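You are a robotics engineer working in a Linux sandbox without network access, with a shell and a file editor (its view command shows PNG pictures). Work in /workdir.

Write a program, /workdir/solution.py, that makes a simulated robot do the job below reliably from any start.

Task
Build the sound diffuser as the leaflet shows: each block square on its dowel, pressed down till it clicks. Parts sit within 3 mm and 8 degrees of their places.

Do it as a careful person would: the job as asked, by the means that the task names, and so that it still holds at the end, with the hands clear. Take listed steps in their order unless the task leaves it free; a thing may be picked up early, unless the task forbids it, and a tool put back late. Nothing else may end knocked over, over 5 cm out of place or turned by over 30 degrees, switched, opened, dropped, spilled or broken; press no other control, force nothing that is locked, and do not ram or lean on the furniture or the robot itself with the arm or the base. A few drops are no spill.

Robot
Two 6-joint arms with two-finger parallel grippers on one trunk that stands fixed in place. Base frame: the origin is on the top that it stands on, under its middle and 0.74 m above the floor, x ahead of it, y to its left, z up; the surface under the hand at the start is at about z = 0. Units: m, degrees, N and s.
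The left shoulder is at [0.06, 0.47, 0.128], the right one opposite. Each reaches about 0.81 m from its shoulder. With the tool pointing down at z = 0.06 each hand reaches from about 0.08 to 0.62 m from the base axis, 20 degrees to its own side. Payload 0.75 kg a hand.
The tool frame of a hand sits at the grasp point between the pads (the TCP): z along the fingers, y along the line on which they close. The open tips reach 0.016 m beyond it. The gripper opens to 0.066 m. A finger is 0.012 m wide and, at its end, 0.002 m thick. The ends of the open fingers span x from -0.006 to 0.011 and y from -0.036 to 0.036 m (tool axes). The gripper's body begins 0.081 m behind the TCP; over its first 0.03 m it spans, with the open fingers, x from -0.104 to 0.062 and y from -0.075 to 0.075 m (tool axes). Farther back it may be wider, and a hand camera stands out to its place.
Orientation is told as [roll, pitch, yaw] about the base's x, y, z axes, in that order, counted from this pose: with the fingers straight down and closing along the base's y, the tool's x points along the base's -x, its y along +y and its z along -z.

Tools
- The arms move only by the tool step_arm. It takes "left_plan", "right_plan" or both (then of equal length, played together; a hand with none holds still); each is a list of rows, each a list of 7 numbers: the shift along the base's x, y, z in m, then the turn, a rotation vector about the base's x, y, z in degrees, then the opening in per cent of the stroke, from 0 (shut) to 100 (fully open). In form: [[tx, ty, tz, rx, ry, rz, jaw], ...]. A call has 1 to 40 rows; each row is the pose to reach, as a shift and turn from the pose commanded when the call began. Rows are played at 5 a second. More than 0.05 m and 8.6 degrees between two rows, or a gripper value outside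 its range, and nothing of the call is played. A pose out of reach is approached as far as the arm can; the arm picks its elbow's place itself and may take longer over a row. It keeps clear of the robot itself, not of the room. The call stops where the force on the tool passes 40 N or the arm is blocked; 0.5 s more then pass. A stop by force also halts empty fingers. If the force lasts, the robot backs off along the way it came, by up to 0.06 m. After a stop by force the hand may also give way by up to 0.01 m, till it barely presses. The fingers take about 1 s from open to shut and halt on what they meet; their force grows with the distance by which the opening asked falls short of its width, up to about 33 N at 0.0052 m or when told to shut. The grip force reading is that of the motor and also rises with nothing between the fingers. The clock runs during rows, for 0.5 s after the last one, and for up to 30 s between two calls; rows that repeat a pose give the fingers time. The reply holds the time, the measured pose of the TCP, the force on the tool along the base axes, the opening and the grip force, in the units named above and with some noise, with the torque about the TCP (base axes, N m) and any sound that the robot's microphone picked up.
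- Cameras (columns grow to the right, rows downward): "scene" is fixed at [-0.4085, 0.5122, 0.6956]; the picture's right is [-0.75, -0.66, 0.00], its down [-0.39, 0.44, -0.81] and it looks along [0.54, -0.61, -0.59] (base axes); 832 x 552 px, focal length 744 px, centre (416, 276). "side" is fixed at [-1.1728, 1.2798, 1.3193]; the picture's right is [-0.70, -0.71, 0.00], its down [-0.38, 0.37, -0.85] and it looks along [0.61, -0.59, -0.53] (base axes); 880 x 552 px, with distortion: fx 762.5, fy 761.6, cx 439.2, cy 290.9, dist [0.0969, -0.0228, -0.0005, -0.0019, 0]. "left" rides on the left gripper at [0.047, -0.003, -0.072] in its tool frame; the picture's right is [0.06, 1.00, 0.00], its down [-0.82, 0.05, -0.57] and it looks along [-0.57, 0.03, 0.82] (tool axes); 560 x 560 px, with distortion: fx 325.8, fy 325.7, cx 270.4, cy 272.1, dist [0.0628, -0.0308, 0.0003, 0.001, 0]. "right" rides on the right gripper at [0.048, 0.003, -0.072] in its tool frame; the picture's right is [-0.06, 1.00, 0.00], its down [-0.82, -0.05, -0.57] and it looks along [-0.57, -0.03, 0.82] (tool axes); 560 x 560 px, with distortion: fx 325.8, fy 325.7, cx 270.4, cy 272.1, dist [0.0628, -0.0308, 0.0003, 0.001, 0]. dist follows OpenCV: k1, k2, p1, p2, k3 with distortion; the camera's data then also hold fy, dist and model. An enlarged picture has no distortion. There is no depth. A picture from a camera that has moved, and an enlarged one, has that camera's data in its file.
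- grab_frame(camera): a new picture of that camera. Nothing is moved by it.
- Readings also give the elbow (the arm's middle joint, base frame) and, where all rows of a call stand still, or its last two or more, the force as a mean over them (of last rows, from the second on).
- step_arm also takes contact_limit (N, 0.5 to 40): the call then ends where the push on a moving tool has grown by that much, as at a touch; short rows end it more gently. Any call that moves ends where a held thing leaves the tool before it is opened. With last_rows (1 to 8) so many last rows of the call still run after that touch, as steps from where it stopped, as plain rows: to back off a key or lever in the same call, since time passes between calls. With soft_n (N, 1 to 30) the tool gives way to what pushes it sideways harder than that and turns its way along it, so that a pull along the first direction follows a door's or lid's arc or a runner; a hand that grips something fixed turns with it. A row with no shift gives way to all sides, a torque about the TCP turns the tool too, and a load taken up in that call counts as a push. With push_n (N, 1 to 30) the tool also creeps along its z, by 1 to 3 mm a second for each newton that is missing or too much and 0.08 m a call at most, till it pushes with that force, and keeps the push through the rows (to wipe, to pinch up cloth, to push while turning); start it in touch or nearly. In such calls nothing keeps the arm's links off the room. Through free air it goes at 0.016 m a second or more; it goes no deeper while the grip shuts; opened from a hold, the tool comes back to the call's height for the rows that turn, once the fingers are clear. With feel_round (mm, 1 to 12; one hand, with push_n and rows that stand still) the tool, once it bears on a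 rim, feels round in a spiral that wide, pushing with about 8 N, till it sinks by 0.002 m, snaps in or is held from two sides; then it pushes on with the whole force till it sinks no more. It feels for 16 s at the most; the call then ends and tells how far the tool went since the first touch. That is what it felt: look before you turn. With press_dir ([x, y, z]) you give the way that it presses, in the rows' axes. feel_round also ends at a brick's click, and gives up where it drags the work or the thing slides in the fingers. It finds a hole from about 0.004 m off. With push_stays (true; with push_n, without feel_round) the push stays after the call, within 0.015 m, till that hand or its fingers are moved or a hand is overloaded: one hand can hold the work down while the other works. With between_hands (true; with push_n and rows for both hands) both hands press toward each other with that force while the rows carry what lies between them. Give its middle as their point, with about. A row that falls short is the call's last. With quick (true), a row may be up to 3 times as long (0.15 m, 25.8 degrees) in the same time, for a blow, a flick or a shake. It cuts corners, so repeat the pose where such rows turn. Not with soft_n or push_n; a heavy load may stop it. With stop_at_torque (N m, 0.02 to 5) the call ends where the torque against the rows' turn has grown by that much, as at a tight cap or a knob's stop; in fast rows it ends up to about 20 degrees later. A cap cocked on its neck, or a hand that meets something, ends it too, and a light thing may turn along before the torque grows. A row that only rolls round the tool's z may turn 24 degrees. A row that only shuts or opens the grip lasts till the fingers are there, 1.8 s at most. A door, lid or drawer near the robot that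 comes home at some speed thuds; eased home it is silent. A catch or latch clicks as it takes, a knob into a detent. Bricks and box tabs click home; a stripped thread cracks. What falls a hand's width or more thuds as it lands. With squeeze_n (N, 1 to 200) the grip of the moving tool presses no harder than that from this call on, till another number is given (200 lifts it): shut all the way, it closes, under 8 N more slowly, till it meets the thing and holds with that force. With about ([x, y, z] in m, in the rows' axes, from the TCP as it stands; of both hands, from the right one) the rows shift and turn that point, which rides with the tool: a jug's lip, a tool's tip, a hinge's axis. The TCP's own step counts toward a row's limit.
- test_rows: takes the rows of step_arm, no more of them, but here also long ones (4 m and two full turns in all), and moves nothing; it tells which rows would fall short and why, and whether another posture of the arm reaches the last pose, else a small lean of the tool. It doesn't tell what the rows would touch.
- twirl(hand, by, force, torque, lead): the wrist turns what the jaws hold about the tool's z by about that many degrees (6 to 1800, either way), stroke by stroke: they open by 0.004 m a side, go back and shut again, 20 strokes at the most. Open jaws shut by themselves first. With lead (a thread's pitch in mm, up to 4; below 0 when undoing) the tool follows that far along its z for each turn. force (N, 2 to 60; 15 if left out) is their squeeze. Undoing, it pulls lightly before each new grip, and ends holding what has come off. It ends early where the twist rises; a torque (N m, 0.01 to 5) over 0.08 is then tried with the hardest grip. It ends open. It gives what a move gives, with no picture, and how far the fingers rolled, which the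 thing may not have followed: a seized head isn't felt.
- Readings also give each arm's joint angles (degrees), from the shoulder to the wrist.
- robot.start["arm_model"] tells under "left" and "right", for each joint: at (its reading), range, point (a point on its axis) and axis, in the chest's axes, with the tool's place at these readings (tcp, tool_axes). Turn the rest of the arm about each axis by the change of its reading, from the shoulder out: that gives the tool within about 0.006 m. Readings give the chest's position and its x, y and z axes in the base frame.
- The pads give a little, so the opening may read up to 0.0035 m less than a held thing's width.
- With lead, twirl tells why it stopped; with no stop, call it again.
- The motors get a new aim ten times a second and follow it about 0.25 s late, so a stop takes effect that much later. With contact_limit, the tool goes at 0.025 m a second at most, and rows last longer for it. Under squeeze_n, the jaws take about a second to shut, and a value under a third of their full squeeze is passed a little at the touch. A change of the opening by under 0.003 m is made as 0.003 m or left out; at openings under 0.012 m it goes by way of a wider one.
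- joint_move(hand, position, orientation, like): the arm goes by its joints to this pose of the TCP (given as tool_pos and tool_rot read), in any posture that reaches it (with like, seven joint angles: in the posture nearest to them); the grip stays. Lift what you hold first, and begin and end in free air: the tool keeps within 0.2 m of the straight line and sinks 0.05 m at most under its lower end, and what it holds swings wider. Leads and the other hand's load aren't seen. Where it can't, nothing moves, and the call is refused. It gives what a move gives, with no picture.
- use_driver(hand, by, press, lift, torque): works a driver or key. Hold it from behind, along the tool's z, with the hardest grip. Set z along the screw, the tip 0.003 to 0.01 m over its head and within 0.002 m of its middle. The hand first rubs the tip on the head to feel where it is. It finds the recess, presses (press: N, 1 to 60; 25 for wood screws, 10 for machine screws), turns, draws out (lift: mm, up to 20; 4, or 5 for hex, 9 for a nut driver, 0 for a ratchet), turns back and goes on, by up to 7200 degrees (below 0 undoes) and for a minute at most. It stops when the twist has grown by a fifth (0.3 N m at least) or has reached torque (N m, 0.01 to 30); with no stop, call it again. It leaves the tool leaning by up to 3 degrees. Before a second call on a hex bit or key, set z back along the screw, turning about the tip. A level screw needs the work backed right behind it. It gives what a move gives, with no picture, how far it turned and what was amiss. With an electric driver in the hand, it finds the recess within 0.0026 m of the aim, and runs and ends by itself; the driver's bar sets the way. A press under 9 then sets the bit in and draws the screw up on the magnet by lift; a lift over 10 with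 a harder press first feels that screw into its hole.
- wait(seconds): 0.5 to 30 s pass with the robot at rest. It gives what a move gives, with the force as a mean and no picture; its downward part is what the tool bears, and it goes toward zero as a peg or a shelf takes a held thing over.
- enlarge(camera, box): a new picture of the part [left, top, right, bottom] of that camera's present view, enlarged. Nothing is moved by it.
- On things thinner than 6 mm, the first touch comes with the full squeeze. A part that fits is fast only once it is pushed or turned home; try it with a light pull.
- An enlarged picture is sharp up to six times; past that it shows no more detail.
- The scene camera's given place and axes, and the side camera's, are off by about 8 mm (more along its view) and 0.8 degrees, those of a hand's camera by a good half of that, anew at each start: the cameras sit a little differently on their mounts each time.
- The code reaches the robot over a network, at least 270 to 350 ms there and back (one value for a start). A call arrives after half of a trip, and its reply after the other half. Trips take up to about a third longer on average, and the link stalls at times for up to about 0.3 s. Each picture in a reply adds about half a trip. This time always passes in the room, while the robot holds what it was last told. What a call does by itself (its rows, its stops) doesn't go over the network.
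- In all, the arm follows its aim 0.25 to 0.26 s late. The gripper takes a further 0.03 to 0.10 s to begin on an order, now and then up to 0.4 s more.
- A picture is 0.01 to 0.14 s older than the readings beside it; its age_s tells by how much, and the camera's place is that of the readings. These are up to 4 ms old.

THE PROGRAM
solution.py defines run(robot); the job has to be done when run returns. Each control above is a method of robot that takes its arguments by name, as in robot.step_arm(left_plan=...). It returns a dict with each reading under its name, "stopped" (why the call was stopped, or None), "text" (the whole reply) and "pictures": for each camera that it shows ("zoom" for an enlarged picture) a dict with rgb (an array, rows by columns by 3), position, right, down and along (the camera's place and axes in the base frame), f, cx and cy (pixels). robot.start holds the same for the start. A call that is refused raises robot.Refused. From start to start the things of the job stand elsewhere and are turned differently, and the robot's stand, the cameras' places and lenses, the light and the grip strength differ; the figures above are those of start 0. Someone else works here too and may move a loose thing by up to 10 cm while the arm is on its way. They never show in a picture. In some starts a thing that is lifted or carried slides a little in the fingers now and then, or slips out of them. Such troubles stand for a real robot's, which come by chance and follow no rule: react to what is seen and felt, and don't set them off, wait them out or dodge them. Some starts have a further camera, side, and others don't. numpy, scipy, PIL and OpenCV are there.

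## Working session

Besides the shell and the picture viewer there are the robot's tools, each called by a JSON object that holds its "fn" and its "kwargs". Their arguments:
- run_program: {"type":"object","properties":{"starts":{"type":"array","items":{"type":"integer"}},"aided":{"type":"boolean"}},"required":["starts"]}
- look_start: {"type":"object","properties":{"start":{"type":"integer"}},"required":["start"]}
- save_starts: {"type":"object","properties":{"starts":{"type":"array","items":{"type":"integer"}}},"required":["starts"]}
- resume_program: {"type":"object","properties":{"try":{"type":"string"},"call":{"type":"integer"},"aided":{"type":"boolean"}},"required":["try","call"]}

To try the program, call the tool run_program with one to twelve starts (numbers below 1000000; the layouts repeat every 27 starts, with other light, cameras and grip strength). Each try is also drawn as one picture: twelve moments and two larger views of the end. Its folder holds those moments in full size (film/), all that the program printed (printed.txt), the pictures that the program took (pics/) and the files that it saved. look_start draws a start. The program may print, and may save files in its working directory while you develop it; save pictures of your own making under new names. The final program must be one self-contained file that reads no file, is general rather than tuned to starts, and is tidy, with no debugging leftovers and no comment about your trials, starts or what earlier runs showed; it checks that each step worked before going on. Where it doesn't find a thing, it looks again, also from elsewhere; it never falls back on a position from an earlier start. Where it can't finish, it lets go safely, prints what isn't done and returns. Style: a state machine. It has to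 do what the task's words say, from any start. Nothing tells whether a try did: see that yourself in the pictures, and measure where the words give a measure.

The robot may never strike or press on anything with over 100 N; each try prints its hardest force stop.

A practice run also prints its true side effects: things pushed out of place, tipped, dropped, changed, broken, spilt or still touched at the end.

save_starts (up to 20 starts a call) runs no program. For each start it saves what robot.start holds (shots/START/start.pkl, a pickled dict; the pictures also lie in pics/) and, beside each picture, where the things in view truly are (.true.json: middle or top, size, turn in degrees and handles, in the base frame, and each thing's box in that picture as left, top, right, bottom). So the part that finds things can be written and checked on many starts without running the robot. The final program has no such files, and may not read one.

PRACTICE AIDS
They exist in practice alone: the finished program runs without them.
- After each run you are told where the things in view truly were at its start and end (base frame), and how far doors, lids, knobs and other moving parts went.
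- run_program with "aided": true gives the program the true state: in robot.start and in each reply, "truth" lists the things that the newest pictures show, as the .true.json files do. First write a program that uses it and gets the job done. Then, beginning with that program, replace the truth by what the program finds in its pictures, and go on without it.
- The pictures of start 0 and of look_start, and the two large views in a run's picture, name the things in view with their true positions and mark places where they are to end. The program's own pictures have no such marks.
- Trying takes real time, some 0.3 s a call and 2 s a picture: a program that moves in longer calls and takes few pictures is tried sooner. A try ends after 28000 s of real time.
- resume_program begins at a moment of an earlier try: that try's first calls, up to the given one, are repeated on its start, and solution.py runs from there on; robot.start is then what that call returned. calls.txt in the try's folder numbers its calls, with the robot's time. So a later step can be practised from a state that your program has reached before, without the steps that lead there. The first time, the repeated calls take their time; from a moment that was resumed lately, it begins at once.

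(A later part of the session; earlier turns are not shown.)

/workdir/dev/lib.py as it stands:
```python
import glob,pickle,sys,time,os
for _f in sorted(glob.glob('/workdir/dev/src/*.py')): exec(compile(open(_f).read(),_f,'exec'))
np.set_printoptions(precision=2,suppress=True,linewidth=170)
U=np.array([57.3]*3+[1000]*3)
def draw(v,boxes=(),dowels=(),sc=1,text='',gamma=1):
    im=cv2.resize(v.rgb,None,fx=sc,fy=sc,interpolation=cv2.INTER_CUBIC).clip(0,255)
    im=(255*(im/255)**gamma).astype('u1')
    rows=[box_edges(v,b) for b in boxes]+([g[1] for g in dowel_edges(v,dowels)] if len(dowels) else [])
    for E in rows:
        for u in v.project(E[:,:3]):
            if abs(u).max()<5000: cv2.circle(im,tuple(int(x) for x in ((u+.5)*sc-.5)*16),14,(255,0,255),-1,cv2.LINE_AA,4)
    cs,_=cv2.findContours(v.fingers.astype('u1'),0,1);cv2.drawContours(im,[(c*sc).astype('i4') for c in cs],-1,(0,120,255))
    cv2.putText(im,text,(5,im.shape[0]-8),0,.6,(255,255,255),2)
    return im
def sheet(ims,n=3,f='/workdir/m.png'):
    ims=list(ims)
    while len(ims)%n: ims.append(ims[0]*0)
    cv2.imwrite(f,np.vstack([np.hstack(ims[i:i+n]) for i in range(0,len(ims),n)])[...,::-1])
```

{"fn": "run_program", "kwargs": {"starts": [20,21,22,23,24,25,26,500,1003,2000,4338,81000]}}

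```text
start 20: the program ran to its end; ended at 2112 s after 1030 calls; force stops 0; side effects: none; picture: runs/030_start20/film.png
truly, at the start (base frame, m): dowel board middle [0.336, 0.01, 0.02], turned -90.0 degrees; cream block middle [0.152, 0.014, 0.015], turned 154.0 degrees; cream block middle [0.071, -0.326, 0.015], turned 43.0 degrees; cream block middle [0.174, 0.121, 0.015], turned -160.0 degrees; cream block middle [0.489, -0.073, 0.015], turned -12.0 degrees; yellow block middle [0.31, -0.422, 0.019], turned 121.0 degrees; yellow block middle [0.486, 0.149, 0.019], turned 71.0 degrees; yellow block middle [0.194, -0.273, 0.019], turned 157.0 degrees; yellow block middle [0.06, 0.234, 0.019], turned 4.0 degrees; red block middle [0.031, -0.143, 0.019], turned 128.0 degrees; red block middle [0.554, -0.361, 0.019], turned -112.0 degrees; red block middle [0.456, -0.35, 0.019], turned 158.0 degrees; red block middle [0.557, 0.295, 0.019], turned 16.0 degrees; teal block middle [0.333, -0.173, 0.019], turned 107.0 degrees; teal block middle [0.418, 0.248, 0.019], turned 25.0 degrees; teal block middle [0.221, -0.161, 0.019], turned 152.0 degrees
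truly, at the end (base frame, m): dowel board middle [0.334, 0.012, 0.02], turned -91.0 degrees; cream block middle [0.335, -0.028, 0.042], turned 179.0 degrees; cream block middle [0.376, 0.052, 0.042], turned -90.0 degrees; cream block middle [0.255, 0.013, 0.042], turned 179.0 degrees; cream block middle [0.296, 0.092, 0.042], turned 0.0 degrees; yellow block middle [0.335, -0.068, 0.052], turned -1.0 degrees; yellow block middle [0.296, 0.052, 0.052], turned -90.0 degrees; yellow block middle [0.375, -0.028, 0.052], turned -91.0 degrees; yellow block middle [0.255, -0.027, 0.052], turned 0.0 degrees; red block middle [0.376, 0.092, 0.062], turned 0.0 degrees; red block middle [0.295, -0.068, 0.062], turned -91.0 degrees; red block middle [0.256, 0.053, 0.062], turned -90.0 degrees; red block middle [0.335, 0.012, 0.062], turned 179.0 degrees; teal block middle [0.336, 0.092, 0.072], turned -91.0 degrees; teal block middle [0.375, 0.012, 0.072], turned 90.0 degrees; teal block middle [0.255, -0.067, 0.072], turned 90.0 degrees
approach: the cream block isn't where it was
enter: the board isn't where it was
All blocks are pressed home.

start 21: the program ran to its end; ended at 2492 s after 1153 calls; force stops 0; side effects: none; picture: runs/030_start21/film.png
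truly, at the start (base frame, m): dowel board middle [0.336, 0.06, 0.02], turned -90.0 degrees; cream block middle [0.481, 0.231, 0.015], turned -116.0 degrees; cream block middle [0.391, -0.101, 0.015], turned 6.0 degrees; cream block middle [0.146, 0.324, 0.015], turned -19.0 degrees; cream block middle [0.383, -0.24, 0.015], turned 42.0 degrees; yellow block middle [0.096, -0.071, 0.019], turned 0.0 degrees; yellow block middle [0.166, 0.177, 0.019], turned -95.0 degrees; yellow block middle [0.114, 0.104, 0.019], turned 77.0 degrees; yellow block middle [0.457, 0.325, 0.019], turned 110.0 degrees; red block middle [0.484, -0.127, 0.019], turned 80.0 degrees; red block middle [0.545, -0.216, 0.019], turned 129.0 degrees; red block middle [0.19, -0.261, 0.019], turned -164.0 degrees; red block middle [0.487, -0.037, 0.019], turned 40.0 degrees; teal block middle [0.482, 0.061, 0.019], turned 173.0 degrees; teal block middle [0.325, 0.337, 0.019], turned -53.0 degrees; teal block middle [0.302, -0.142, 0.019], turned -36.0 degrees
truly, at the end (base frame, m): dowel board middle [0.335, 0.06, 0.02], turned -89.0 degrees; cream block middle [0.256, 0.059, 0.042], turned 91.0 degrees; cream block middle [0.375, 0.1, 0.042], turned 91.0 degrees; cream block middle [0.295, 0.139, 0.042], turned -180.0 degrees; yellow block middle [0.295, 0.099, 0.052], turned 0.0 degrees; yellow block middle [0.256, 0.019, 0.052], turned 1.0 degrees; yellow block middle [0.337, -0.02, 0.052], turned -89.0 degrees; yellow block middle [0.376, 0.02, 0.052], turned -89.0 degrees; red block middle [0.255, 0.099, 0.062], turned -179.0 degrees; red block middle [0.297, -0.021, 0.062], turned -90.0 degrees; red block middle [0.375, 0.14, 0.062], turned 1.0 degrees; red block middle [0.336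, 0.06, 0.062], turned -179.0 degrees; teal block middle [0.335, 0.14, 0.072], turned -89.0 degrees; teal block middle [0.257, -0.021, 0.072], turned -89.0 degrees; teal block middle [0.376, 0.06, 0.072], turned 91.0 degrees; teal block middle [0.296, 0.059, 0.072], turned -89.0 degrees
take: missed the cream block
All blocks are pressed home.

start 22: the program ran to its end; ended at 2134 s after 1006 calls; force stops 0; side effects: none; picture: runs/030_start22/film.png
truly, at the start (base frame, m): dowel board middle [0.324, -0.052, 0.02], turned -93.0 degrees; cream block middle [0.4, 0.132, 0.015], turned 92.0 degrees; cream block middle [0.108, -0.106, 0.015], turned 21.0 degrees; cream block middle [0.152, 0.18, 0.015], turned -72.0 degrees; cream block middle [0.159, 0.087, 0.015], turned 112.0 degrees; yellow block middle [0.43, -0.379, 0.019], turned -95.0 degrees; yellow block middle [0.266, 0.145, 0.019], turned -128.0 degrees; yellow block middle [0.282, -0.239, 0.019], turned -65.0 degrees; yellow block middle [0.32, 0.226, 0.019], turned 131.0 degrees; red block middle [0.458, -0.245, 0.019], turned -69.0 degrees; red block middle [0.173, -0.362, 0.019], turned 130.0 degrees; red block middle [0.511, -0.363, 0.019], turned -76.0 degrees; red block middle [0.488, -0.132, 0.019], turned -54.0 degrees; teal block middle [0.376, -0.232, 0.019], turned 32.0 degrees; teal block middle [0.474, 0.244, 0.019], turned -17.0 degrees; teal block middle [0.171, -0.235, 0.019], turned 50.0 degrees
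truly, at the end (base frame, m): dowel board middle [0.324, -0.052, 0.02], turned -93.0 degrees; cream block middle [0.245, -0.048, 0.042], turned 87.0 degrees; cream block middle [0.323, -0.092, 0.042], turned -3.0 degrees; cream block middle [0.367, -0.014, 0.042], turned -93.0 degrees; cream block middle [0.289, 0.03, 0.042], turned 177.0 degrees; yellow block middle [0.321, -0.132, 0.052], turned -93.0 degrees; yellow block middle [0.243, -0.088, 0.052], turned -3.0 degrees; yellow block middle [0.363, -0.094, 0.052], turned 87.0 degrees; yellow block middle [0.287, -0.01, 0.052], turned 177.0 degrees; red block middle [0.369, 0.026, 0.062], turned 87.0 degrees; red block middle [0.281, -0.13, 0.062], turned 87.0 degrees; red block middle [0.247, -0.008, 0.062], turned -93.0 degrees; red block middle [0.325, -0.052, 0.062], turned -3.0 degrees; teal block middle [0.329, 0.028, 0.072], turned -93.0 degrees; teal block middle [0.285, -0.05, 0.072], turned -93.0 degrees; teal block middle [0.241, -0.128, 0.072], turned -93.0 degrees
take: the cream block has left the fingers
line_up: stopped in row 5 (left hand): the held thing left the tool; the commanded pose is now the measured one
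All blocks are pressed home.

start 23: the program ran to its end; ended at 2298 s after 1108 calls; force stops 0; side effects: none; picture: runs/030_start23/film.png
truly, at the start (base frame, m): dowel board middle [0.336, 0.01, 0.02], turned -90.0 degrees; cream block middle [0.541, 0.345, 0.015], turned 158.0 degrees; cream block middle [0.325, -0.204, 0.015], turned 176.0 degrees; cream block middle [0.531, 0.282, 0.015], turned 176.0 degrees; cream block middle [0.423, -0.221, 0.015], turned -62.0 degrees; yellow block middle [0.388, -0.152, 0.019], turned 5.0 degrees; yellow block middle [0.185, 0.226, 0.019], turned -58.0 degrees; yellow block middle [0.566, -0.237, 0.019], turned 154.0 degrees; yellow block middle [0.482, 0.075, 0.019], turned 88.0 degrees; red block middle [0.178, -0.29, 0.019], turned 169.0 degrees; red block middle [0.495, -0.111, 0.019], turned -96.0 degrees; red block middle [0.548, -0.349, 0.019], turned -113.0 degrees; red block middle [0.424, 0.217, 0.019], turned -50.0 degrees; teal block middle [0.12, -0.102, 0.019], turned -131.0 degrees; teal block middle [0.158, 0.06, 0.019], turned -32.0 degrees; teal block middle [0.175, -0.219, 0.019], turned 144.0 degrees
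truly, at the end (base frame, m): dowel board middle [0.335, 0.01, 0.02], turned -90.0 degrees; cream block middle [0.376, 0.05, 0.042], turned 90.0 degrees; cream block middle [0.256, 0.009, 0.042], turned -180.0 degrees; cream block middle [0.336, -0.03, 0.042], turned 90.0 degrees; cream block middle [0.296, 0.089, 0.042], turned 0.0 degrees; yellow block middle [0.337, -0.07, 0.052], turned 0.0 degrees; yellow block middle [0.296, 0.049, 0.052], turned -180.0 degrees; yellow block middle [0.376, -0.03, 0.052], turned 90.0 degrees; yellow block middle [0.256, -0.031, 0.052], turned 180.0 degrees; red block middle [0.297, -0.071, 0.062], turned -90.0 degrees; red block middle [0.336, 0.01, 0.062], turned 0.0 degrees; red block middle [0.256, 0.049, 0.062], turned -90.0 degrees; red block middle [0.376, 0.09, 0.062], turned 0.0 degrees; teal block middle [0.336, 0.09, 0.072], turned -90.0 degrees; teal block middle [0.296, 0.009, 0.072], turned 90.0 degrees; teal block middle [0.257, -0.071, 0.072], turned 90.0 degrees
approach: a block has been moved
set_down: stopped in row 9 (right hand): the held thing left the tool; the commanded pose is now the measured one
take: stopped in row 5 (right hand): the held thing left the tool; the commanded pose is now the measured one
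All blocks are pressed home.

start 24: the program ran to its end; ended at 2051 s after 964 calls; force stops 0; side effects: none; picture: runs/030_start24/film.png
truly, at the start (base frame, m): dowel board middle [0.33, 0.066, 0.02], turned -90.0 degrees; cream block middle [0.153, 0.242, 0.015], turned -178.0 degrees; cream block middle [0.082, -0.157, 0.015], turned 179.0 degrees; cream block middle [0.267, 0.297, 0.015], turned -43.0 degrees; cream block middle [0.288, -0.14, 0.015], turned 20.0 degrees; yellow block middle [0.199, -0.388, 0.019], turned 111.0 degrees; yellow block middle [0.127, 0.099, 0.019], turned -48.0 degrees; yellow block middle [0.262, -0.286, 0.019], turned 46.0 degrees; yellow block middle [0.062, 0.253, 0.019], turned 73.0 degrees; red block middle [0.462, -0.366, 0.019], turned 77.0 degrees; red block middle [0.629, -0.224, 0.019], turned -67.0 degrees; red block middle [0.149, -0.026, 0.019], turned -9.0 degrees; red block middle [0.431, 0.343, 0.019], turned -154.0 degrees; teal block middle [0.377, -0.103, 0.019], turned 35.0 degrees; teal block middle [0.462, 0.246, 0.019], turned -54.0 degrees; teal block middle [0.494, -0.245, 0.019], turned 86.0 degrees
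truly, at the end (base frame, m): dowel board middle [0.329, 0.064, 0.02], turned -89.0 degrees; cream block middle [0.33, 0.024, 0.042], turned 91.0 degrees; cream block middle [0.289, 0.143, 0.042], turned -90.0 degrees; cream block middle [0.25, 0.063, 0.042], turned -89.0 degrees; cream block middle [0.369, 0.104, 0.042], turned 1.0 degrees; yellow block middle [0.37, 0.024, 0.052], turned -180.0 degrees; yellow block middle [0.25, 0.023, 0.052], turned -179.0 degrees; yellow block middle [0.331, -0.016, 0.052], turned 1.0 degrees; yellow block middle [0.289, 0.103, 0.052], turned -89.0 degrees; red block middle [0.33, 0.064, 0.062], turned -179.0 degrees; red block middle [0.291, -0.017, 0.062], turned -89.0 degrees; red block middle [0.369, 0.144, 0.062], turned -179.0 degrees; red block middle [0.249, 0.103, 0.062], turned 91.0 degrees; teal block middle [0.329, 0.144, 0.072], turned -89.0 degrees; teal block middle [0.37, 0.064, 0.072], turned -89.0 degrees; teal block middle [0.251, -0.017, 0.072], turned -89.0 degrees
approach: a block has been moved
All blocks are pressed home.

start 25: the program ran to its end; ended at 2214 s after 1025 calls; force stops 0; side effects: none; picture: runs/030_start25/film.png
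truly, at the start (base frame, m): dowel board middle [0.336, -0.04, 0.02], turned -90.0 degrees; cream block middle [0.402, 0.234, 0.015], turned 99.0 degrees; cream block middle [0.13, -0.017, 0.015], turned -53.0 degrees; cream block middle [0.218, 0.206, 0.015], turned 75.0 degrees; cream block middle [0.386, -0.201, 0.015], turned -107.0 degrees; yellow block middle [0.063, -0.257, 0.019], turned -14.0 degrees; yellow block middle [0.228, 0.12, 0.019], turned -163.0 degrees; yellow block middle [0.43, -0.409, 0.019], turned -158.0 degrees; yellow block middle [0.127, 0.198, 0.019], turned 136.0 degrees; red block middle [0.275, -0.55, 0.019], turned -49.0 degrees; red block middle [0.269, -0.415, 0.019], turned 31.0 degrees; red block middle [0.477, -0.225, 0.019], turned -64.0 degrees; red block middle [0.312, 0.193, 0.019], turned -50.0 degrees; teal block middle [0.483, -0.078, 0.019], turned 65.0 degrees; teal block middle [0.046, 0.154, 0.019], turned -70.0 degrees; teal block middle [0.132, -0.12, 0.019], turned -146.0 degrees
truly, at the end (base frame, m): dowel board middle [0.336, -0.04, 0.02], turned -90.0 degrees; cream block middle [0.377, 0.0, 0.042], turned 0.0 degrees; cream block middle [0.257, -0.04, 0.042], turned 0.0 degrees; cream block middle [0.337, -0.08, 0.042], turned 0.0 degrees; cream block middle [0.297, 0.04, 0.042], turned -90.0 degrees; yellow block middle [0.337, -0.12, 0.052], turned -180.0 degrees; yellow block middle [0.257, -0.08, 0.052], turned -180.0 degrees; yellow block middle [0.377, -0.08, 0.052], turned -180.0 degrees; yellow block middle [0.297, 0.0, 0.052], turned 0.0 degrees; red block middle [0.297, -0.12, 0.062], turned -90.0 degrees; red block middle [0.377, 0.04, 0.062], turned 0.0 degrees; red block middle [0.337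, -0.04, 0.062], turned -180.0 degrees; red block middle [0.257, 0.0, 0.062], turned 90.0 degrees; teal block middle [0.377, -0.04, 0.072], turned -90.0 degrees; teal block middle [0.297, -0.04, 0.072], turned 90.0 degrees; teal block middle [0.337, 0.04, 0.072], turned -90.0 degrees
take: missed the cream block
All blocks are pressed home.

start 26: the program ran to its end; ended at 2213 s after 1045 calls; force stops 0; side effects: none; picture: runs/030_start26/film.png
truly, at the start (base frame, m): dowel board middle [0.336, -0.04, 0.02], turned -90.0 degrees; cream block middle [0.097, 0.154, 0.015], turned 3.0 degrees; cream block middle [0.276, -0.377, 0.015], turned -156.0 degrees; cream block middle [0.215, 0.131, 0.015], turned 51.0 degrees; cream block middle [0.206, -0.266, 0.015], turned 18.0 degrees; yellow block middle [0.159, -0.132, 0.019], turned 156.0 degrees; yellow block middle [0.147, 0.031, 0.019], turned 62.0 degrees; yellow block middle [0.486, -0.058, 0.019], turned -117.0 degrees; yellow block middle [0.3, 0.196, 0.019], turned -141.0 degrees; red block middle [0.3, -0.514, 0.019], turned 155.0 degrees; red block middle [0.126, -0.279, 0.019], turned -99.0 degrees; red block middle [0.433, -0.549, 0.019], turned -29.0 degrees; red block middle [0.557, 0.247, 0.019], turned -116.0 degrees; teal block middle [0.056, -0.172, 0.019], turned -9.0 degrees; teal block middle [0.397, 0.13, 0.019], turned 35.0 degrees; teal block middle [0.461, -0.253, 0.019], turned 73.0 degrees
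truly, at the end (base frame, m): dowel board middle [0.335, -0.042, 0.02], turned -90.0 degrees; cream block middle [0.376, -0.002, 0.042], turned 0.0 degrees; cream block middle [0.336, -0.082, 0.042], turned -90.0 degrees; cream block middle [0.256, -0.042, 0.042], turned 0.0 degrees; cream block middle [0.296, 0.038, 0.042], turned 90.0 degrees; yellow block middle [0.336, -0.122, 0.052], turned -90.0 degrees; yellow block middle [0.376, -0.082, 0.052], turned 90.0 degrees; yellow block middle [0.256, -0.082, 0.052], turned 0.0 degrees; yellow block middle [0.296, -0.002, 0.052], turned 0.0 degrees; red block middle [0.336, -0.042, 0.062], turned 0.0 degrees; red block middle [0.376, 0.038, 0.062], turned -180.0 degrees; red block middle [0.296, -0.122, 0.062], turned 90.0 degrees; red block middle [0.256, -0.002, 0.062], turned 90.0 degrees; teal block middle [0.376, -0.042, 0.072], turned -90.0 degrees; teal block middle [0.296, -0.042, 0.072], turned 90.0 degrees; teal block middle [0.336, 0.038, 0.072], turned 90.0 degrees
take: stopped in row 5 (right hand): the held thing left the tool; the commanded pose is now the measured one
All blocks are pressed home.

start 500: the program ran to its end; ended at 2589 s after 1186 calls; force stops 0; side effects: none; picture: runs/030_start500/film.png
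truly, at the start (base frame, m): dowel board middle [0.313, 0.057, 0.02], turned 1.0 degrees; cream block middle [0.428, 0.319, 0.015], turned 174.0 degrees; cream block middle [0.081, 0.041, 0.015], turned 180.0 degrees; cream block middle [0.096, 0.266, 0.015], turned -20.0 degrees; cream block middle [0.148, 0.05, 0.015], turned 152.0 degrees; yellow block middle [0.021, -0.139, 0.019], turned 59.0 degrees; yellow block middle [0.401, 0.231, 0.019], turned -103.0 degrees; yellow block middle [0.071, -0.308, 0.019], turned 77.0 degrees; yellow block middle [0.2, 0.258, 0.019], turned 158.0 degrees; red block middle [0.202, -0.117, 0.019], turned 119.0 degrees; red block middle [0.474, -0.196, 0.019], turned -51.0 degrees; red block middle [0.329, -0.292, 0.019], turned 92.0 degrees; red block middle [0.328, 0.346, 0.019], turned 134.0 degrees; teal block middle [0.449, -0.401, 0.019], turned -178.0 degrees; teal block middle [0.083, 0.141, 0.019], turned 156.0 degrees; teal block middle [0.34, -0.182, 0.019], turned 18.0 degrees
truly, at the end (base frame, m): dowel board middle [0.312, 0.057, 0.02], turned 1.0 degrees; cream block middle [0.232, 0.017, 0.042], turned 91.0 degrees; cream block middle [0.352, 0.058, 0.042], turned -90.0 degrees; cream block middle [0.271, 0.097, 0.042], turned 91.0 degrees; cream block middle [0.312, -0.022, 0.042], turned -180.0 degrees; yellow block middle [0.272, 0.017, 0.052], turned 90.0 degrees; yellow block middle [0.392, 0.058, 0.052], turned -179.0 degrees; yellow block middle [0.352, -0.022, 0.052], turned -179.0 degrees; yellow block middle [0.351, 0.098, 0.052], turned 1.0 degrees; red block middle [0.272, -0.023, 0.062], turned 1.0 degrees; red block middle [0.312, 0.058, 0.062], turned 1.0 degrees; red block middle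 [0.392, 0.018, 0.062], turned 1.0 degrees; red block middle [0.231, 0.097, 0.062], turned 91.0 degrees; teal block middle [0.312, 0.018, 0.072], turned -180.0 degrees; teal block middle [0.311, 0.098, 0.072], turned 0.0 degrees; teal block middle [0.232, 0.057, 0.072], turned -179.0 degrees
set_down: stopped in row 9 (left hand): the held thing left the tool; the commanded pose is now the measured one
take: stopped in row 5 (right hand): the held thing left the tool; the commanded pose is now the measured one
take: stopped in row 5 (right hand): the held thing left the tool; the commanded pose is now the measured one
take: stopped in row 5 (right hand): the held thing left the tool; the commanded pose is now the measured one
take: stopped in row 5 (right hand): the held thing left the tool; the commanded pose is now the measured one
All blocks are pressed home.

start 1003: the program ran to its end; ended at 2387 s after 1064 calls; force stops 0; side effects: none; picture: runs/030_start1003/film.png
truly, at the start (base frame, m): dowel board middle [0.286, 0.06, 0.02], turned -90.0 degrees; cream block middle [0.383, 0.318, 0.015], turned -29.0 degrees; cream block middle [0.438, -0.157, 0.015], turned 109.0 degrees; cream block middle [0.201, 0.325, 0.015], turned 36.0 degrees; cream block middle [0.154, -0.352, 0.015], turned -152.0 degrees; yellow block middle [0.267, -0.315, 0.019], turned -171.0 degrees; yellow block middle [0.062, 0.248, 0.019], turned -99.0 degrees; yellow block middle [0.303, -0.136, 0.019], turned -42.0 degrees; yellow block middle [0.417, 0.226, 0.019], turned -7.0 degrees; red block middle [0.114, -0.001, 0.019], turned 147.0 degrees; red block middle [0.326, -0.209, 0.019], turned 1.0 degrees; red block middle [0.432, -0.332, 0.019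], turned 100.0 degrees; red block middle [0.271, 0.25, 0.019], turned -11.0 degrees; teal block middle [0.427, -0.249, 0.019], turned -155.0 degrees; teal block middle [0.086, 0.14, 0.019], turned 134.0 degrees; teal block middle [0.114, -0.267, 0.019], turned -160.0 degrees
truly, at the end (base frame, m): dowel board middle [0.285, 0.059, 0.02], turned -90.0 degrees; cream block middle [0.206, 0.059, 0.042], turned -90.0 degrees; cream block middle [0.326, 0.099, 0.042], turned 180.0 degrees; cream block middle [0.286, 0.019, 0.042], turned 90.0 degrees; cream block middle [0.247, 0.139, 0.042], turned -90.0 degrees; yellow block middle [0.286, -0.021, 0.052], turned 0.0 degrees; yellow block middle [0.326, 0.019, 0.052], turned 0.0 degrees; yellow block middle [0.206, 0.019, 0.052], turned 0.0 degrees; yellow block middle [0.246, 0.099, 0.052], turned 0.0 degrees; red block middle [0.246, -0.021, 0.062], turned 89.0 degrees; red block middle [0.327, 0.139, 0.062], turned -90.0 degrees; red block middle [0.286, 0.059, 0.062], turned 0.0 degrees; red block middle [0.206, 0.099, 0.062], turned 90.0 degrees; teal block middle [0.206, -0.021, 0.072], turned 90.0 degrees; teal block middle [0.287, 0.139, 0.072], turned -90.0 degrees; teal block middle [0.246, 0.059, 0.072], turned -90.0 degrees
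approach: the brown block isn't where it was
All blocks are pressed home.

start 2000: the program ran to its end; ended at 2252 s after 1055 calls; force stops 0; side effects: none; picture: runs/030_start2000/film.png
truly, at the start (base frame, m): dowel board middle [0.331, 0.0, 0.02], turned -92.0 degrees; cream block middle [0.191, -0.153, 0.015], turned -3.0 degrees; cream block middle [0.118, 0.061, 0.015], turned -86.0 degrees; cream block middle [0.333, 0.256, 0.015], turned 176.0 degrees; cream block middle [0.156, -0.232, 0.015], turned 33.0 degrees; yellow block middle [0.098, -0.134, 0.019], turned -39.0 degrees; yellow block middle [0.189, 0.25, 0.019], turned -95.0 degrees; yellow block middle [0.473, -0.458, 0.019], turned 175.0 degrees; yellow block middle [0.119, 0.14, 0.019], turned 72.0 degrees; red block middle [0.298, -0.222, 0.019], turned -56.0 degrees; red block middle [0.27, -0.447, 0.019], turned 130.0 degrees; red block middle [0.109, -0.337, 0.019], turned 155.0 degrees; red block middle [0.094, 0.272, 0.019], turned -73.0 degrees; teal block middle [0.327, -0.309, 0.019], turned 10.0 degrees; teal block middle [0.337, 0.169, 0.019], turned -12.0 degrees; teal block middle [0.142, -0.027, 0.019], turned -36.0 degrees
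truly, at the end (base frame, m): dowel board middle [0.331, 0.001, 0.02], turned -92.0 degrees; cream block middle [0.295, 0.082, 0.042], turned -2.0 degrees; cream block middle [0.33, -0.039, 0.042], turned -92.0 degrees; cream block middle [0.252, 0.004, 0.042], turned 88.0 degrees; cream block middle [0.373, 0.039, 0.042], turned 88.0 degrees; yellow block middle [0.329, -0.079, 0.052], turned -2.0 degrees; yellow block middle [0.25, -0.036, 0.052], turned 178.0 degrees; yellow block middle [0.37, -0.041, 0.052], turned -92.0 degrees; yellow block middle [0.293, 0.042, 0.052], turned -2.0 degrees; red block middle [0.253, 0.044, 0.062], turned -92.0 degrees; red block middle [0.332, 0.001, 0.062], turned -2.0 degrees; red block middle [0.289, -0.078, 0.062], turned -92.0 degrees; red block middle [0.375, 0.079, 0.062], turned 178.0 degrees; teal block middle [0.372, -0.001, 0.072], turned 88.0 degrees; teal block middle [0.335, 0.08, 0.072], turned 88.0 degrees; teal block middle [0.249, -0.076, 0.072], turned 88.0 degrees
take: the right arm would meet the robot's body
All blocks are pressed home.

start 4338: the program ran to its end; ended at 2503 s after 1146 calls; force stops 0; side effects: none; picture: runs/030_start4338/film.png
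truly, at the start (base frame, m): dowel board middle [0.283, 0.04, 0.02], turned -174.0 degrees; cream block middle [0.171, -0.179, 0.015], turned -165.0 degrees; cream block middle [0.332, 0.302, 0.015], turned 129.0 degrees; cream block middle [0.293, -0.492, 0.015], turned -10.0 degrees; yellow block middle [0.367, -0.175, 0.019], turned -170.0 degrees; yellow block middle [0.467, 0.087, 0.019], turned 74.0 degrees; yellow block middle [0.167, -0.265, 0.019], turned -144.0 degrees; yellow block middle [0.601, 0.284, 0.019], turned 60.0 degrees; red block middle [0.635, -0.286, 0.019], turned -4.0 degrees; red block middle [0.282, -0.135, 0.019], turned -60.0 degrees; red block middle [0.09, -0.141, 0.019], turned -92.0 degrees; red block middle [0.328, 0.218, 0.019], turned 94.0 degrees; teal block middle [0.468, -0.139, 0.019], turned -22.0 degrees; teal block middle [0.183, 0.289, 0.019], turned -173.0 degrees; teal block middle [0.41, -0.503, 0.019], turned 141.0 degrees; teal block middle [0.256, -0.361, 0.019], turned -69.0 degrees
truly, at the end (base frame, m): dowel board middle [0.282, 0.038, 0.02], turned -174.0 degrees; cream block middle [0.242, 0.033, 0.042], turned 6.0 degrees; cream block middle [0.273, 0.116, 0.042], turned -174.0 degrees; cream block middle [0.326, 0.001, 0.042], turned 96.0 degrees; cream block middle [0.357, 0.085, 0.042], turned -174.0 degrees; yellow block middle [0.246, -0.007, 0.052], turned 6.0 degrees; yellow block middle [0.234, 0.112, 0.052], turned -84.0 degrees; yellow block middle [0.202, 0.028, 0.052], turned -84.0 degrees; yellow block middle [0.317, 0.081, 0.052], turned -174.0 degrees; red block middle [0.282, 0.037, 0.062], turned 6.0 degrees; red block middle [0.366, 0.005, 0.062], turned -84.0 degrees; red block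 middle [0.198, 0.068, 0.062], turned 6.0 degrees; red block middle [0.313, 0.121, 0.062], turned -174.0 degrees; teal block middle [0.278, 0.077, 0.072], turned 6.0 degrees; teal block middle [0.361, 0.045, 0.072], turned 6.0 degrees; teal block middle [0.286, -0.003, 0.072], turned -174.0 degrees
take: the yellow block has left the fingers
All blocks are pressed home.

start 81000: the program ran to its end; ended at 2663 s after 1253 calls; force stops 0; side effects: none; picture: runs/030_start81000/film.png
truly, at the start (base frame, m): dowel board middle [0.336, 0.01, 0.02], turned -90.0 degrees; cream block middle [0.392, 0.184, 0.015], turned 127.0 degrees; cream block middle [0.4, -0.17, 0.015], turned -36.0 degrees; cream block middle [0.121, 0.105, 0.015], turned -60.0 degrees; cream block middle [0.046, -0.321, 0.015], turned -71.0 degrees; yellow block middle [0.451, -0.455, 0.019], turned -12.0 degrees; yellow block middle [0.121, 0.025, 0.019], turned 114.0 degrees; yellow block middle [0.289, -0.156, 0.019], turned -35.0 degrees; yellow block middle [0.217, 0.187, 0.019], turned 126.0 degrees; red block middle [0.123, -0.111, 0.019], turned -164.0 degrees; red block middle [0.498, -0.364, 0.019], turned -50.0 degrees; red block middle [0.356, -0.516, 0.019], turned -156.0 degrees; red block middle [0.221, 0.279, 0.019], turned -41.0 degrees; teal block middle [0.484, -0.003, 0.019], turned -93.0 degrees; teal block middle [0.348, 0.27, 0.019], turned -142.0 degrees; teal block middle [0.258, -0.365, 0.019], turned 51.0 degrees
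truly, at the end (base frame, m): dowel board middle [0.336, 0.01, 0.02], turned -90.0 degrees; cream block middle [0.257, 0.01, 0.042], turned 90.0 degrees; cream block middle [0.296, 0.09, 0.042], turned 0.0 degrees; cream block middle [0.337, -0.03, 0.042], turned -89.0 degrees; cream block middle [0.377, 0.05, 0.042], turned 0.0 degrees; yellow block middle [0.377, -0.03, 0.052], turned 90.0 degrees; yellow block middle [0.297, 0.05, 0.052], turned 1.0 degrees; yellow block middle [0.337, -0.07, 0.052], turned 0.0 degrees; yellow block middle [0.257, -0.03, 0.052], turned 180.0 degrees; red block middle [0.376, 0.09, 0.062], turned 1.0 degrees; red block middle [0.257, 0.05, 0.062], turned 90.0 degrees; red block middle [0.297, -0.07, 0.062], turned 90.0 degrees; red block middle [0.337, 0.01, 0.062], turned 90.0 degrees; teal block middle [0.257, -0.07, 0.072], turned -90.0 degrees; teal block middle [0.377, 0.01, 0.072], turned 90.0 degrees; teal block middle [0.336, 0.09, 0.072], turned 0.0 degrees
line_up: stopped in row 7 (left hand): the held thing left the tool; the commanded pose is now the measured one
take: stopped in row 5 (right hand): the held thing left the tool; the commanded pose is now the measured one
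take: stopped in row 5 (right hand): the held thing left the tool; the commanded pose is now the measured one
line_up: stopped in row 6 (left hand): the held thing left the tool; the commanded pose is now the measured one
set_down: stopped in row 18 (left hand): the held thing left the tool; the commanded pose is now the measured one
line_up: the teal block has slid to the fingertips
set_down: stopped in row 9 (right hand): the held thing left the tool; the commanded pose is now the measured one
line_up: stopped in row 4 (left hand): the held thing left the tool; the commanded pose is now the measured one
All blocks are pressed home.
```

```bash
cd /workdir; md5sum solution.py; wc -l solution.py; cd dev; cat endv.py; python3 endv.py 030; ls /workdir/runs | tail -15
```

```text
38463ea01b51f4cc8bf8ab6924f11e1e  solution.py
1916 solution.py
"""endv.py run: the finished boards, cropped from each try's last film frame"""
from lib import *
from replay import records
ims=[]
for d in sorted(glob.glob(f'/workdir/runs/{sys.argv[1]}_*'),key=lambda d:int(d.split('start')[-1])):
    im=cv2.imread(sorted(glob.glob(d+'/film/*'))[-1])[...,::-1];t=np.float32(im)
    m=cv2.blur(np.float32((t[...,0]>2.2*t[...,1])&(t[...,0]>45)),(61,61))*cv2.blur(np.float32(t[...,1]>1.7*t[...,0]),(61,61));m[int(.72*len(m)):]=0;m[:,:im.shape[1]//3]=0
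    r,c=np.unravel_index(m.argmax(),m.shape);r=max(r,75);crop=cv2.resize(im[r-70:r+80,c-85:c+85],None,fx=2.3,fy=2.3,interpolation=cv2.INTER_CUBIC)
    crop=np.uint8(255*np.clip(crop/np.percentile(crop,99),0,1)**.65);cv2.putText(crop,d.split('_')[-1],(5,20),0,.7,(255,255,255),2);ims.append(crop)
sheet(ims,4)
029_start123
029_start125
029_start127
030_start1003
030_start20
030_start2000
030_start21
030_start22
030_start23
030_start24
030_start25
030_start26
030_start4338
030_start500
030_start81000Traceback (most recent call last):
  File "/workdir/dev/endv.py", line 10, in <module>
    sheet(ims,4)
    ~~~~~^^^^^^^
  File "/workdir/dev/lib.py", line 18, in sheet
    cv2.imwrite(f,np.vstack([np.hstack(ims[i:i+n]) for i in range(0,len(ims),n)])[...,::-1])
                  ~~~~~~~~~^^^^^^^^^^^^^^^^^^^^^^^^^^^^^^^^^^^^^^^^^^^^^^^^^^^^^^
    return _nx.concatenate(arrs, 0, dtype=dtype, casting=casting)
           ~~~~~~~~~~~~~~~^^^^^^^^^^^^^^^^^^^^^^^^^^^^^^^^^^^^^^^
ValueError: all the input array dimensions except for the concatenation axis must match exactly, but along dimension 1, the array at index 0 has size 1564 and the array at index 2 has size 1529
```

```bash
cd /workdir/dev; sed -i 's/r=max(r,75);/r=max(r,75);c=min(max(c,85),im.shape[1]-85);/' endv.py; python3 endv.py 030; ls /workdir/runs/030_start20 /workdir/runs/030_start20/film; ls /workdir/runs/030_start20/pics | head -20
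```

```text
/workdir/runs/030_start20:
calls.txt
film
film.png
pics
printed.txt
solution.py

/workdir/runs/030_start20/film:
00_0s.png
01_57s.png
02_115s.png
03_196s.png
04_309s.png
05_490s.png
06_689s.png
07_913s.png
08_1131s.png
09_1397s.png
10_1725s.png
11_2112s.png
000_left.json
000_left.png
000_right.json
000_right.png
000_scene.json
000_scene.png
000_side.json
000_side.png
008_right.json
008_right.png
011_right.json
011_right.png
014_right.json
014_right.png
017_right.json
017_right.png
019_right.json
019_right.png
023_right.json
023_right.png
```

View /workdir/m.png

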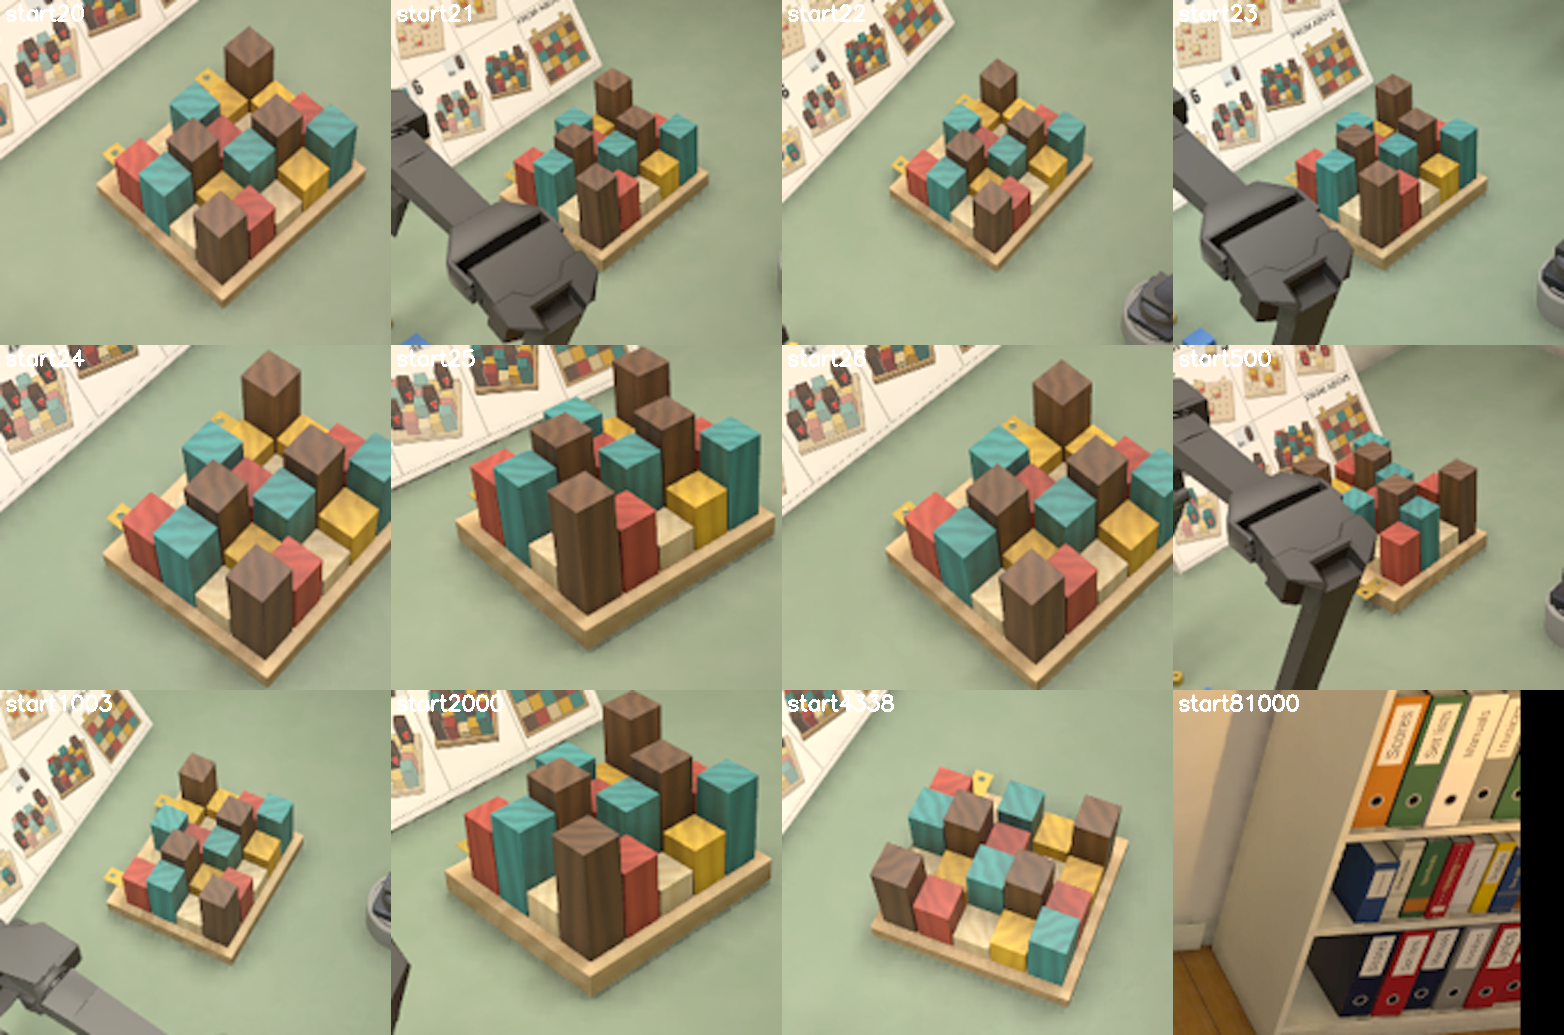

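View /workdir/runs/030_start81000/film.png

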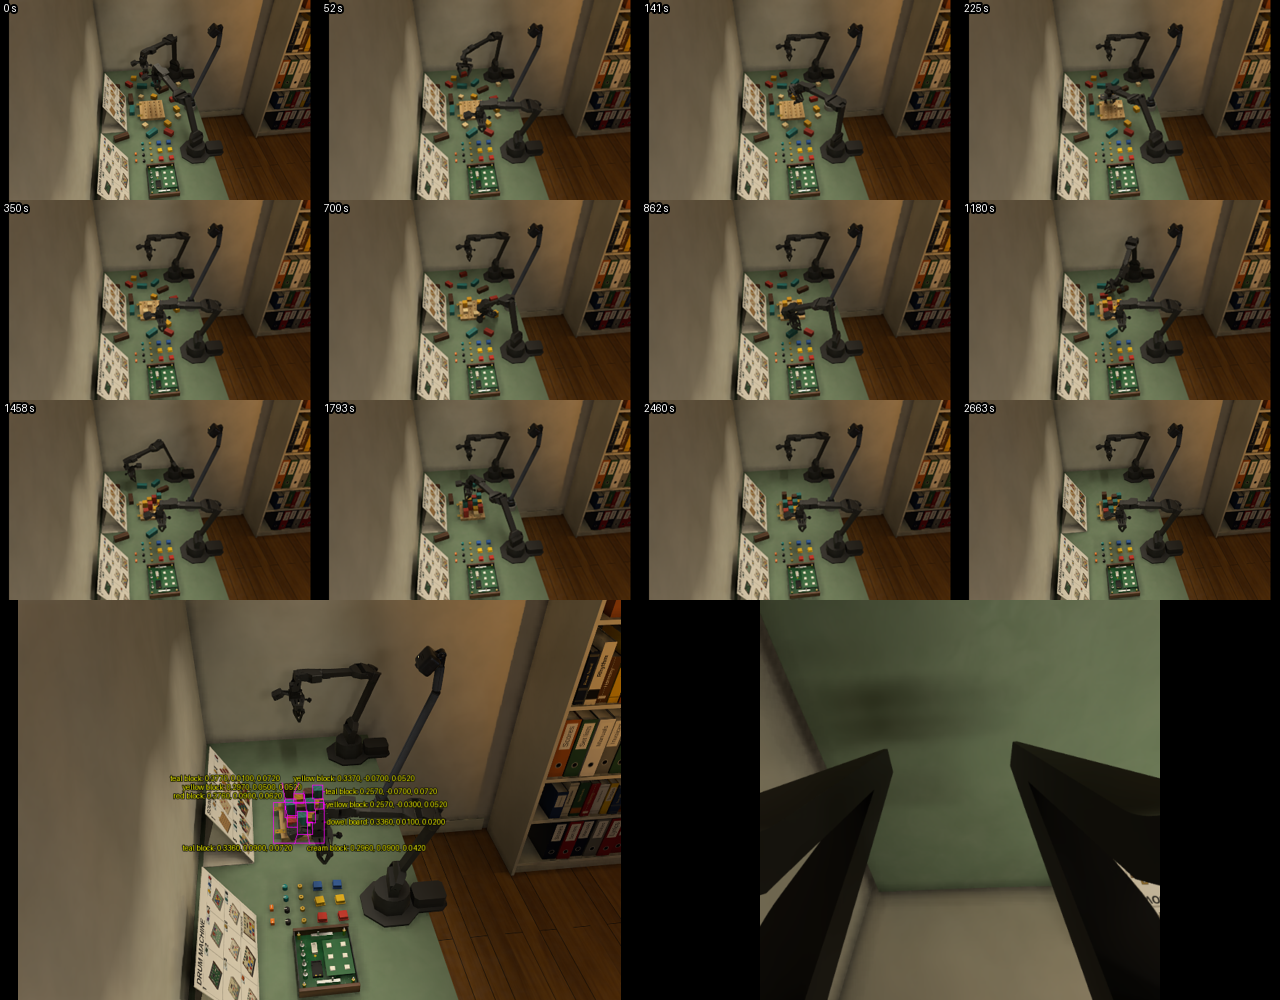

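```bash
cd /workdir; sed -n 1,110p solution.py; cat dev/lib.py
```

```text
"""Builds the sound diffuser: twenty blocks, each pressed on to its dowel in the leaflet's order.

Each arm first calibrates its joints and its camera on the board, then the table is surveyed. A block
that lies on its side is stood up on a free spot, hole down, taken again from above, lined up with its
dowel by eye and pressed till it clicks. Lengths are in metres, angles in radians, poses are 4 x 4.
"""
import contextlib
import functools
import itertools
from collections import Counter, namedtuple

import cv2
import numpy as np
from scipy.ndimage import distance_transform_edt, map_coordinates
from scipy.optimize import least_squares
from scipy.sparse.csgraph import dijkstra
from scipy.spatial.transform import Rotation

# ---------------------------------------------------------------------------------------- the kit

DEG = np.pi / 180
WIDTH = 0.038
HOLE = 0.009
LENGTH = {"cream": 0.03, "yellow": 0.05, "red": 0.07, "teal": 0.09, "brown": 0.11}  # in the order of the steps
LEAFLET = (("red", "cream", "teal", "yellow", "brown"),  # "from above", with the hangers at the top
           ("teal", "brown", "red", "cream", "yellow"),
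           ("cream", "yellow", "teal", "brown", "red"),
           ("brown", "red", "cream", "yellow", "teal"))
SLOTS = list(itertools.product(range(4), range(5)))
PITCH = 0.04
FIRST_ROW = 0.052                           # the board's frame: middle of its face, y toward the hangers
SLAB = np.array([0.11, 0.098, 0.011])       # half sizes
FACE_Z = 0.027
DOWEL_HEIGHT = 0.013
DOWEL_RADIUS, DOWEL_TIP = 0.004, 0.00275    # of the shank and of the chamfered tip
HANGER = np.array([0.009, 0.021, 0.001])    # half sizes
HANGER_AT = (0.07, 0.099)

# --------------------------------------------------------------------------------------- geometry

X, Y, Z = np.eye(3)
CORNERS = np.array(list(itertools.product((-1, 1), repeat=3)), float)
LATTICE = np.array([point for point in itertools.product(np.linspace(-1, 1, 5), repeat=3) if max(map(abs, point)) == 1])
FACES = LATTICE[(abs(LATTICE) == 1).sum(1) == 1]        # nine points on each face of a cube


def rx(a):
    c, s = np.cos(a), np.sin(a)
    return np.array([[1, 0, 0], [0, c, -s], [0, s, c]])


def ry(a):
    c, s = np.cos(a), np.sin(a)
    return np.array([[c, 0, s], [0, 1, 0], [-s, 0, c]])


def rz(a):
    c, s = np.cos(a), np.sin(a)
    return np.array([[c, -s, 0], [s, c, 0], [0, 0, 1]])


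def frame(rotation=np.eye(3), place=(0, 0, 0)):
    pose = np.eye(4)
    pose[:3, :3] = rotation
    pose[:3, 3] = place
    return pose


def shift(x=0.0, y=0.0, z=0.0):
    return frame(place=(x, y, z))


def inverse(pose):
    return frame(pose[:3, :3].T, -pose[:3, :3].T @ pose[:3, 3])


def apply(pose, points):
    return np.asarray(points) @ pose[:3, :3].T + pose[:3, 3]


def difference(pose, origin):
    """The turn and the shift, in base axes, that lead from origin to pose."""
    turn = cv2.Rodrigues(pose[:3, :3] @ origin[:3, :3].T)[0].ravel()
    return np.concatenate([turn, pose[:3, 3] - origin[:3, 3]])


def displaced(pose, step):
    """The pose after a turn about its own origin and a shift; undoes difference()."""
    step = np.asarray(step, float)
    return frame(cv2.Rodrigues(step[:3])[0] @ pose[:3, :3], pose[:3, 3] + step[3:])


def distance(a, b):
    return float(np.linalg.norm(a[:3, 3] - b[:3, 3]))


def angle(a, b):
    return float(np.linalg.norm(difference(a, b)[:3]))


def heading(vector):
    return float(np.arctan2(vector[1], vector[0]))


def slot_pose(slot):
    """The foot of a dowel in the board's frame."""
    return shift(PITCH * (slot[1] - 2), FIRST_ROW - PITCH * slot[0])


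def seat_pose(colour, slot):
import glob,pickle,sys,time,os
for _f in sorted(glob.glob('/workdir/dev/src/*.py')): exec(compile(open(_f).read(),_f,'exec'))
np.set_printoptions(precision=2,suppress=True,linewidth=170)
U=np.array([57.3]*3+[1000]*3)
def draw(v,boxes=(),dowels=(),sc=1,text='',gamma=1):
    im=cv2.resize(v.rgb,None,fx=sc,fy=sc,interpolation=cv2.INTER_CUBIC).clip(0,255)
    im=(255*(im/255)**gamma).astype('u1')
    rows=[box_edges(v,b) for b in boxes]+([g[1] for g in dowel_edges(v,dowels)] if len(dowels) else [])
    for E in rows:
        for u in v.project(E[:,:3]):
            if abs(u).max()<5000: cv2.circle(im,tuple(int(x) for x in ((u+.5)*sc-.5)*16),14,(255,0,255),-1,cv2.LINE_AA,4)
    cs,_=cv2.findContours(v.fingers.astype('u1'),0,1);cv2.drawContours(im,[(c*sc).astype('i4') for c in cs],-1,(0,120,255))
    cv2.putText(im,text,(5,im.shape[0]-8),0,.6,(255,255,255),2)
    return im
def sheet(ims,n=3,f='/workdir/m.png'):
    ims=list(ims)
    while len(ims)%n: ims.append(ims[0]*0)
    cv2.imwrite(f,np.vstack([np.hstack(ims[i:i+n]) for i in range(0,len(ims),n)])[...,::-1])
```

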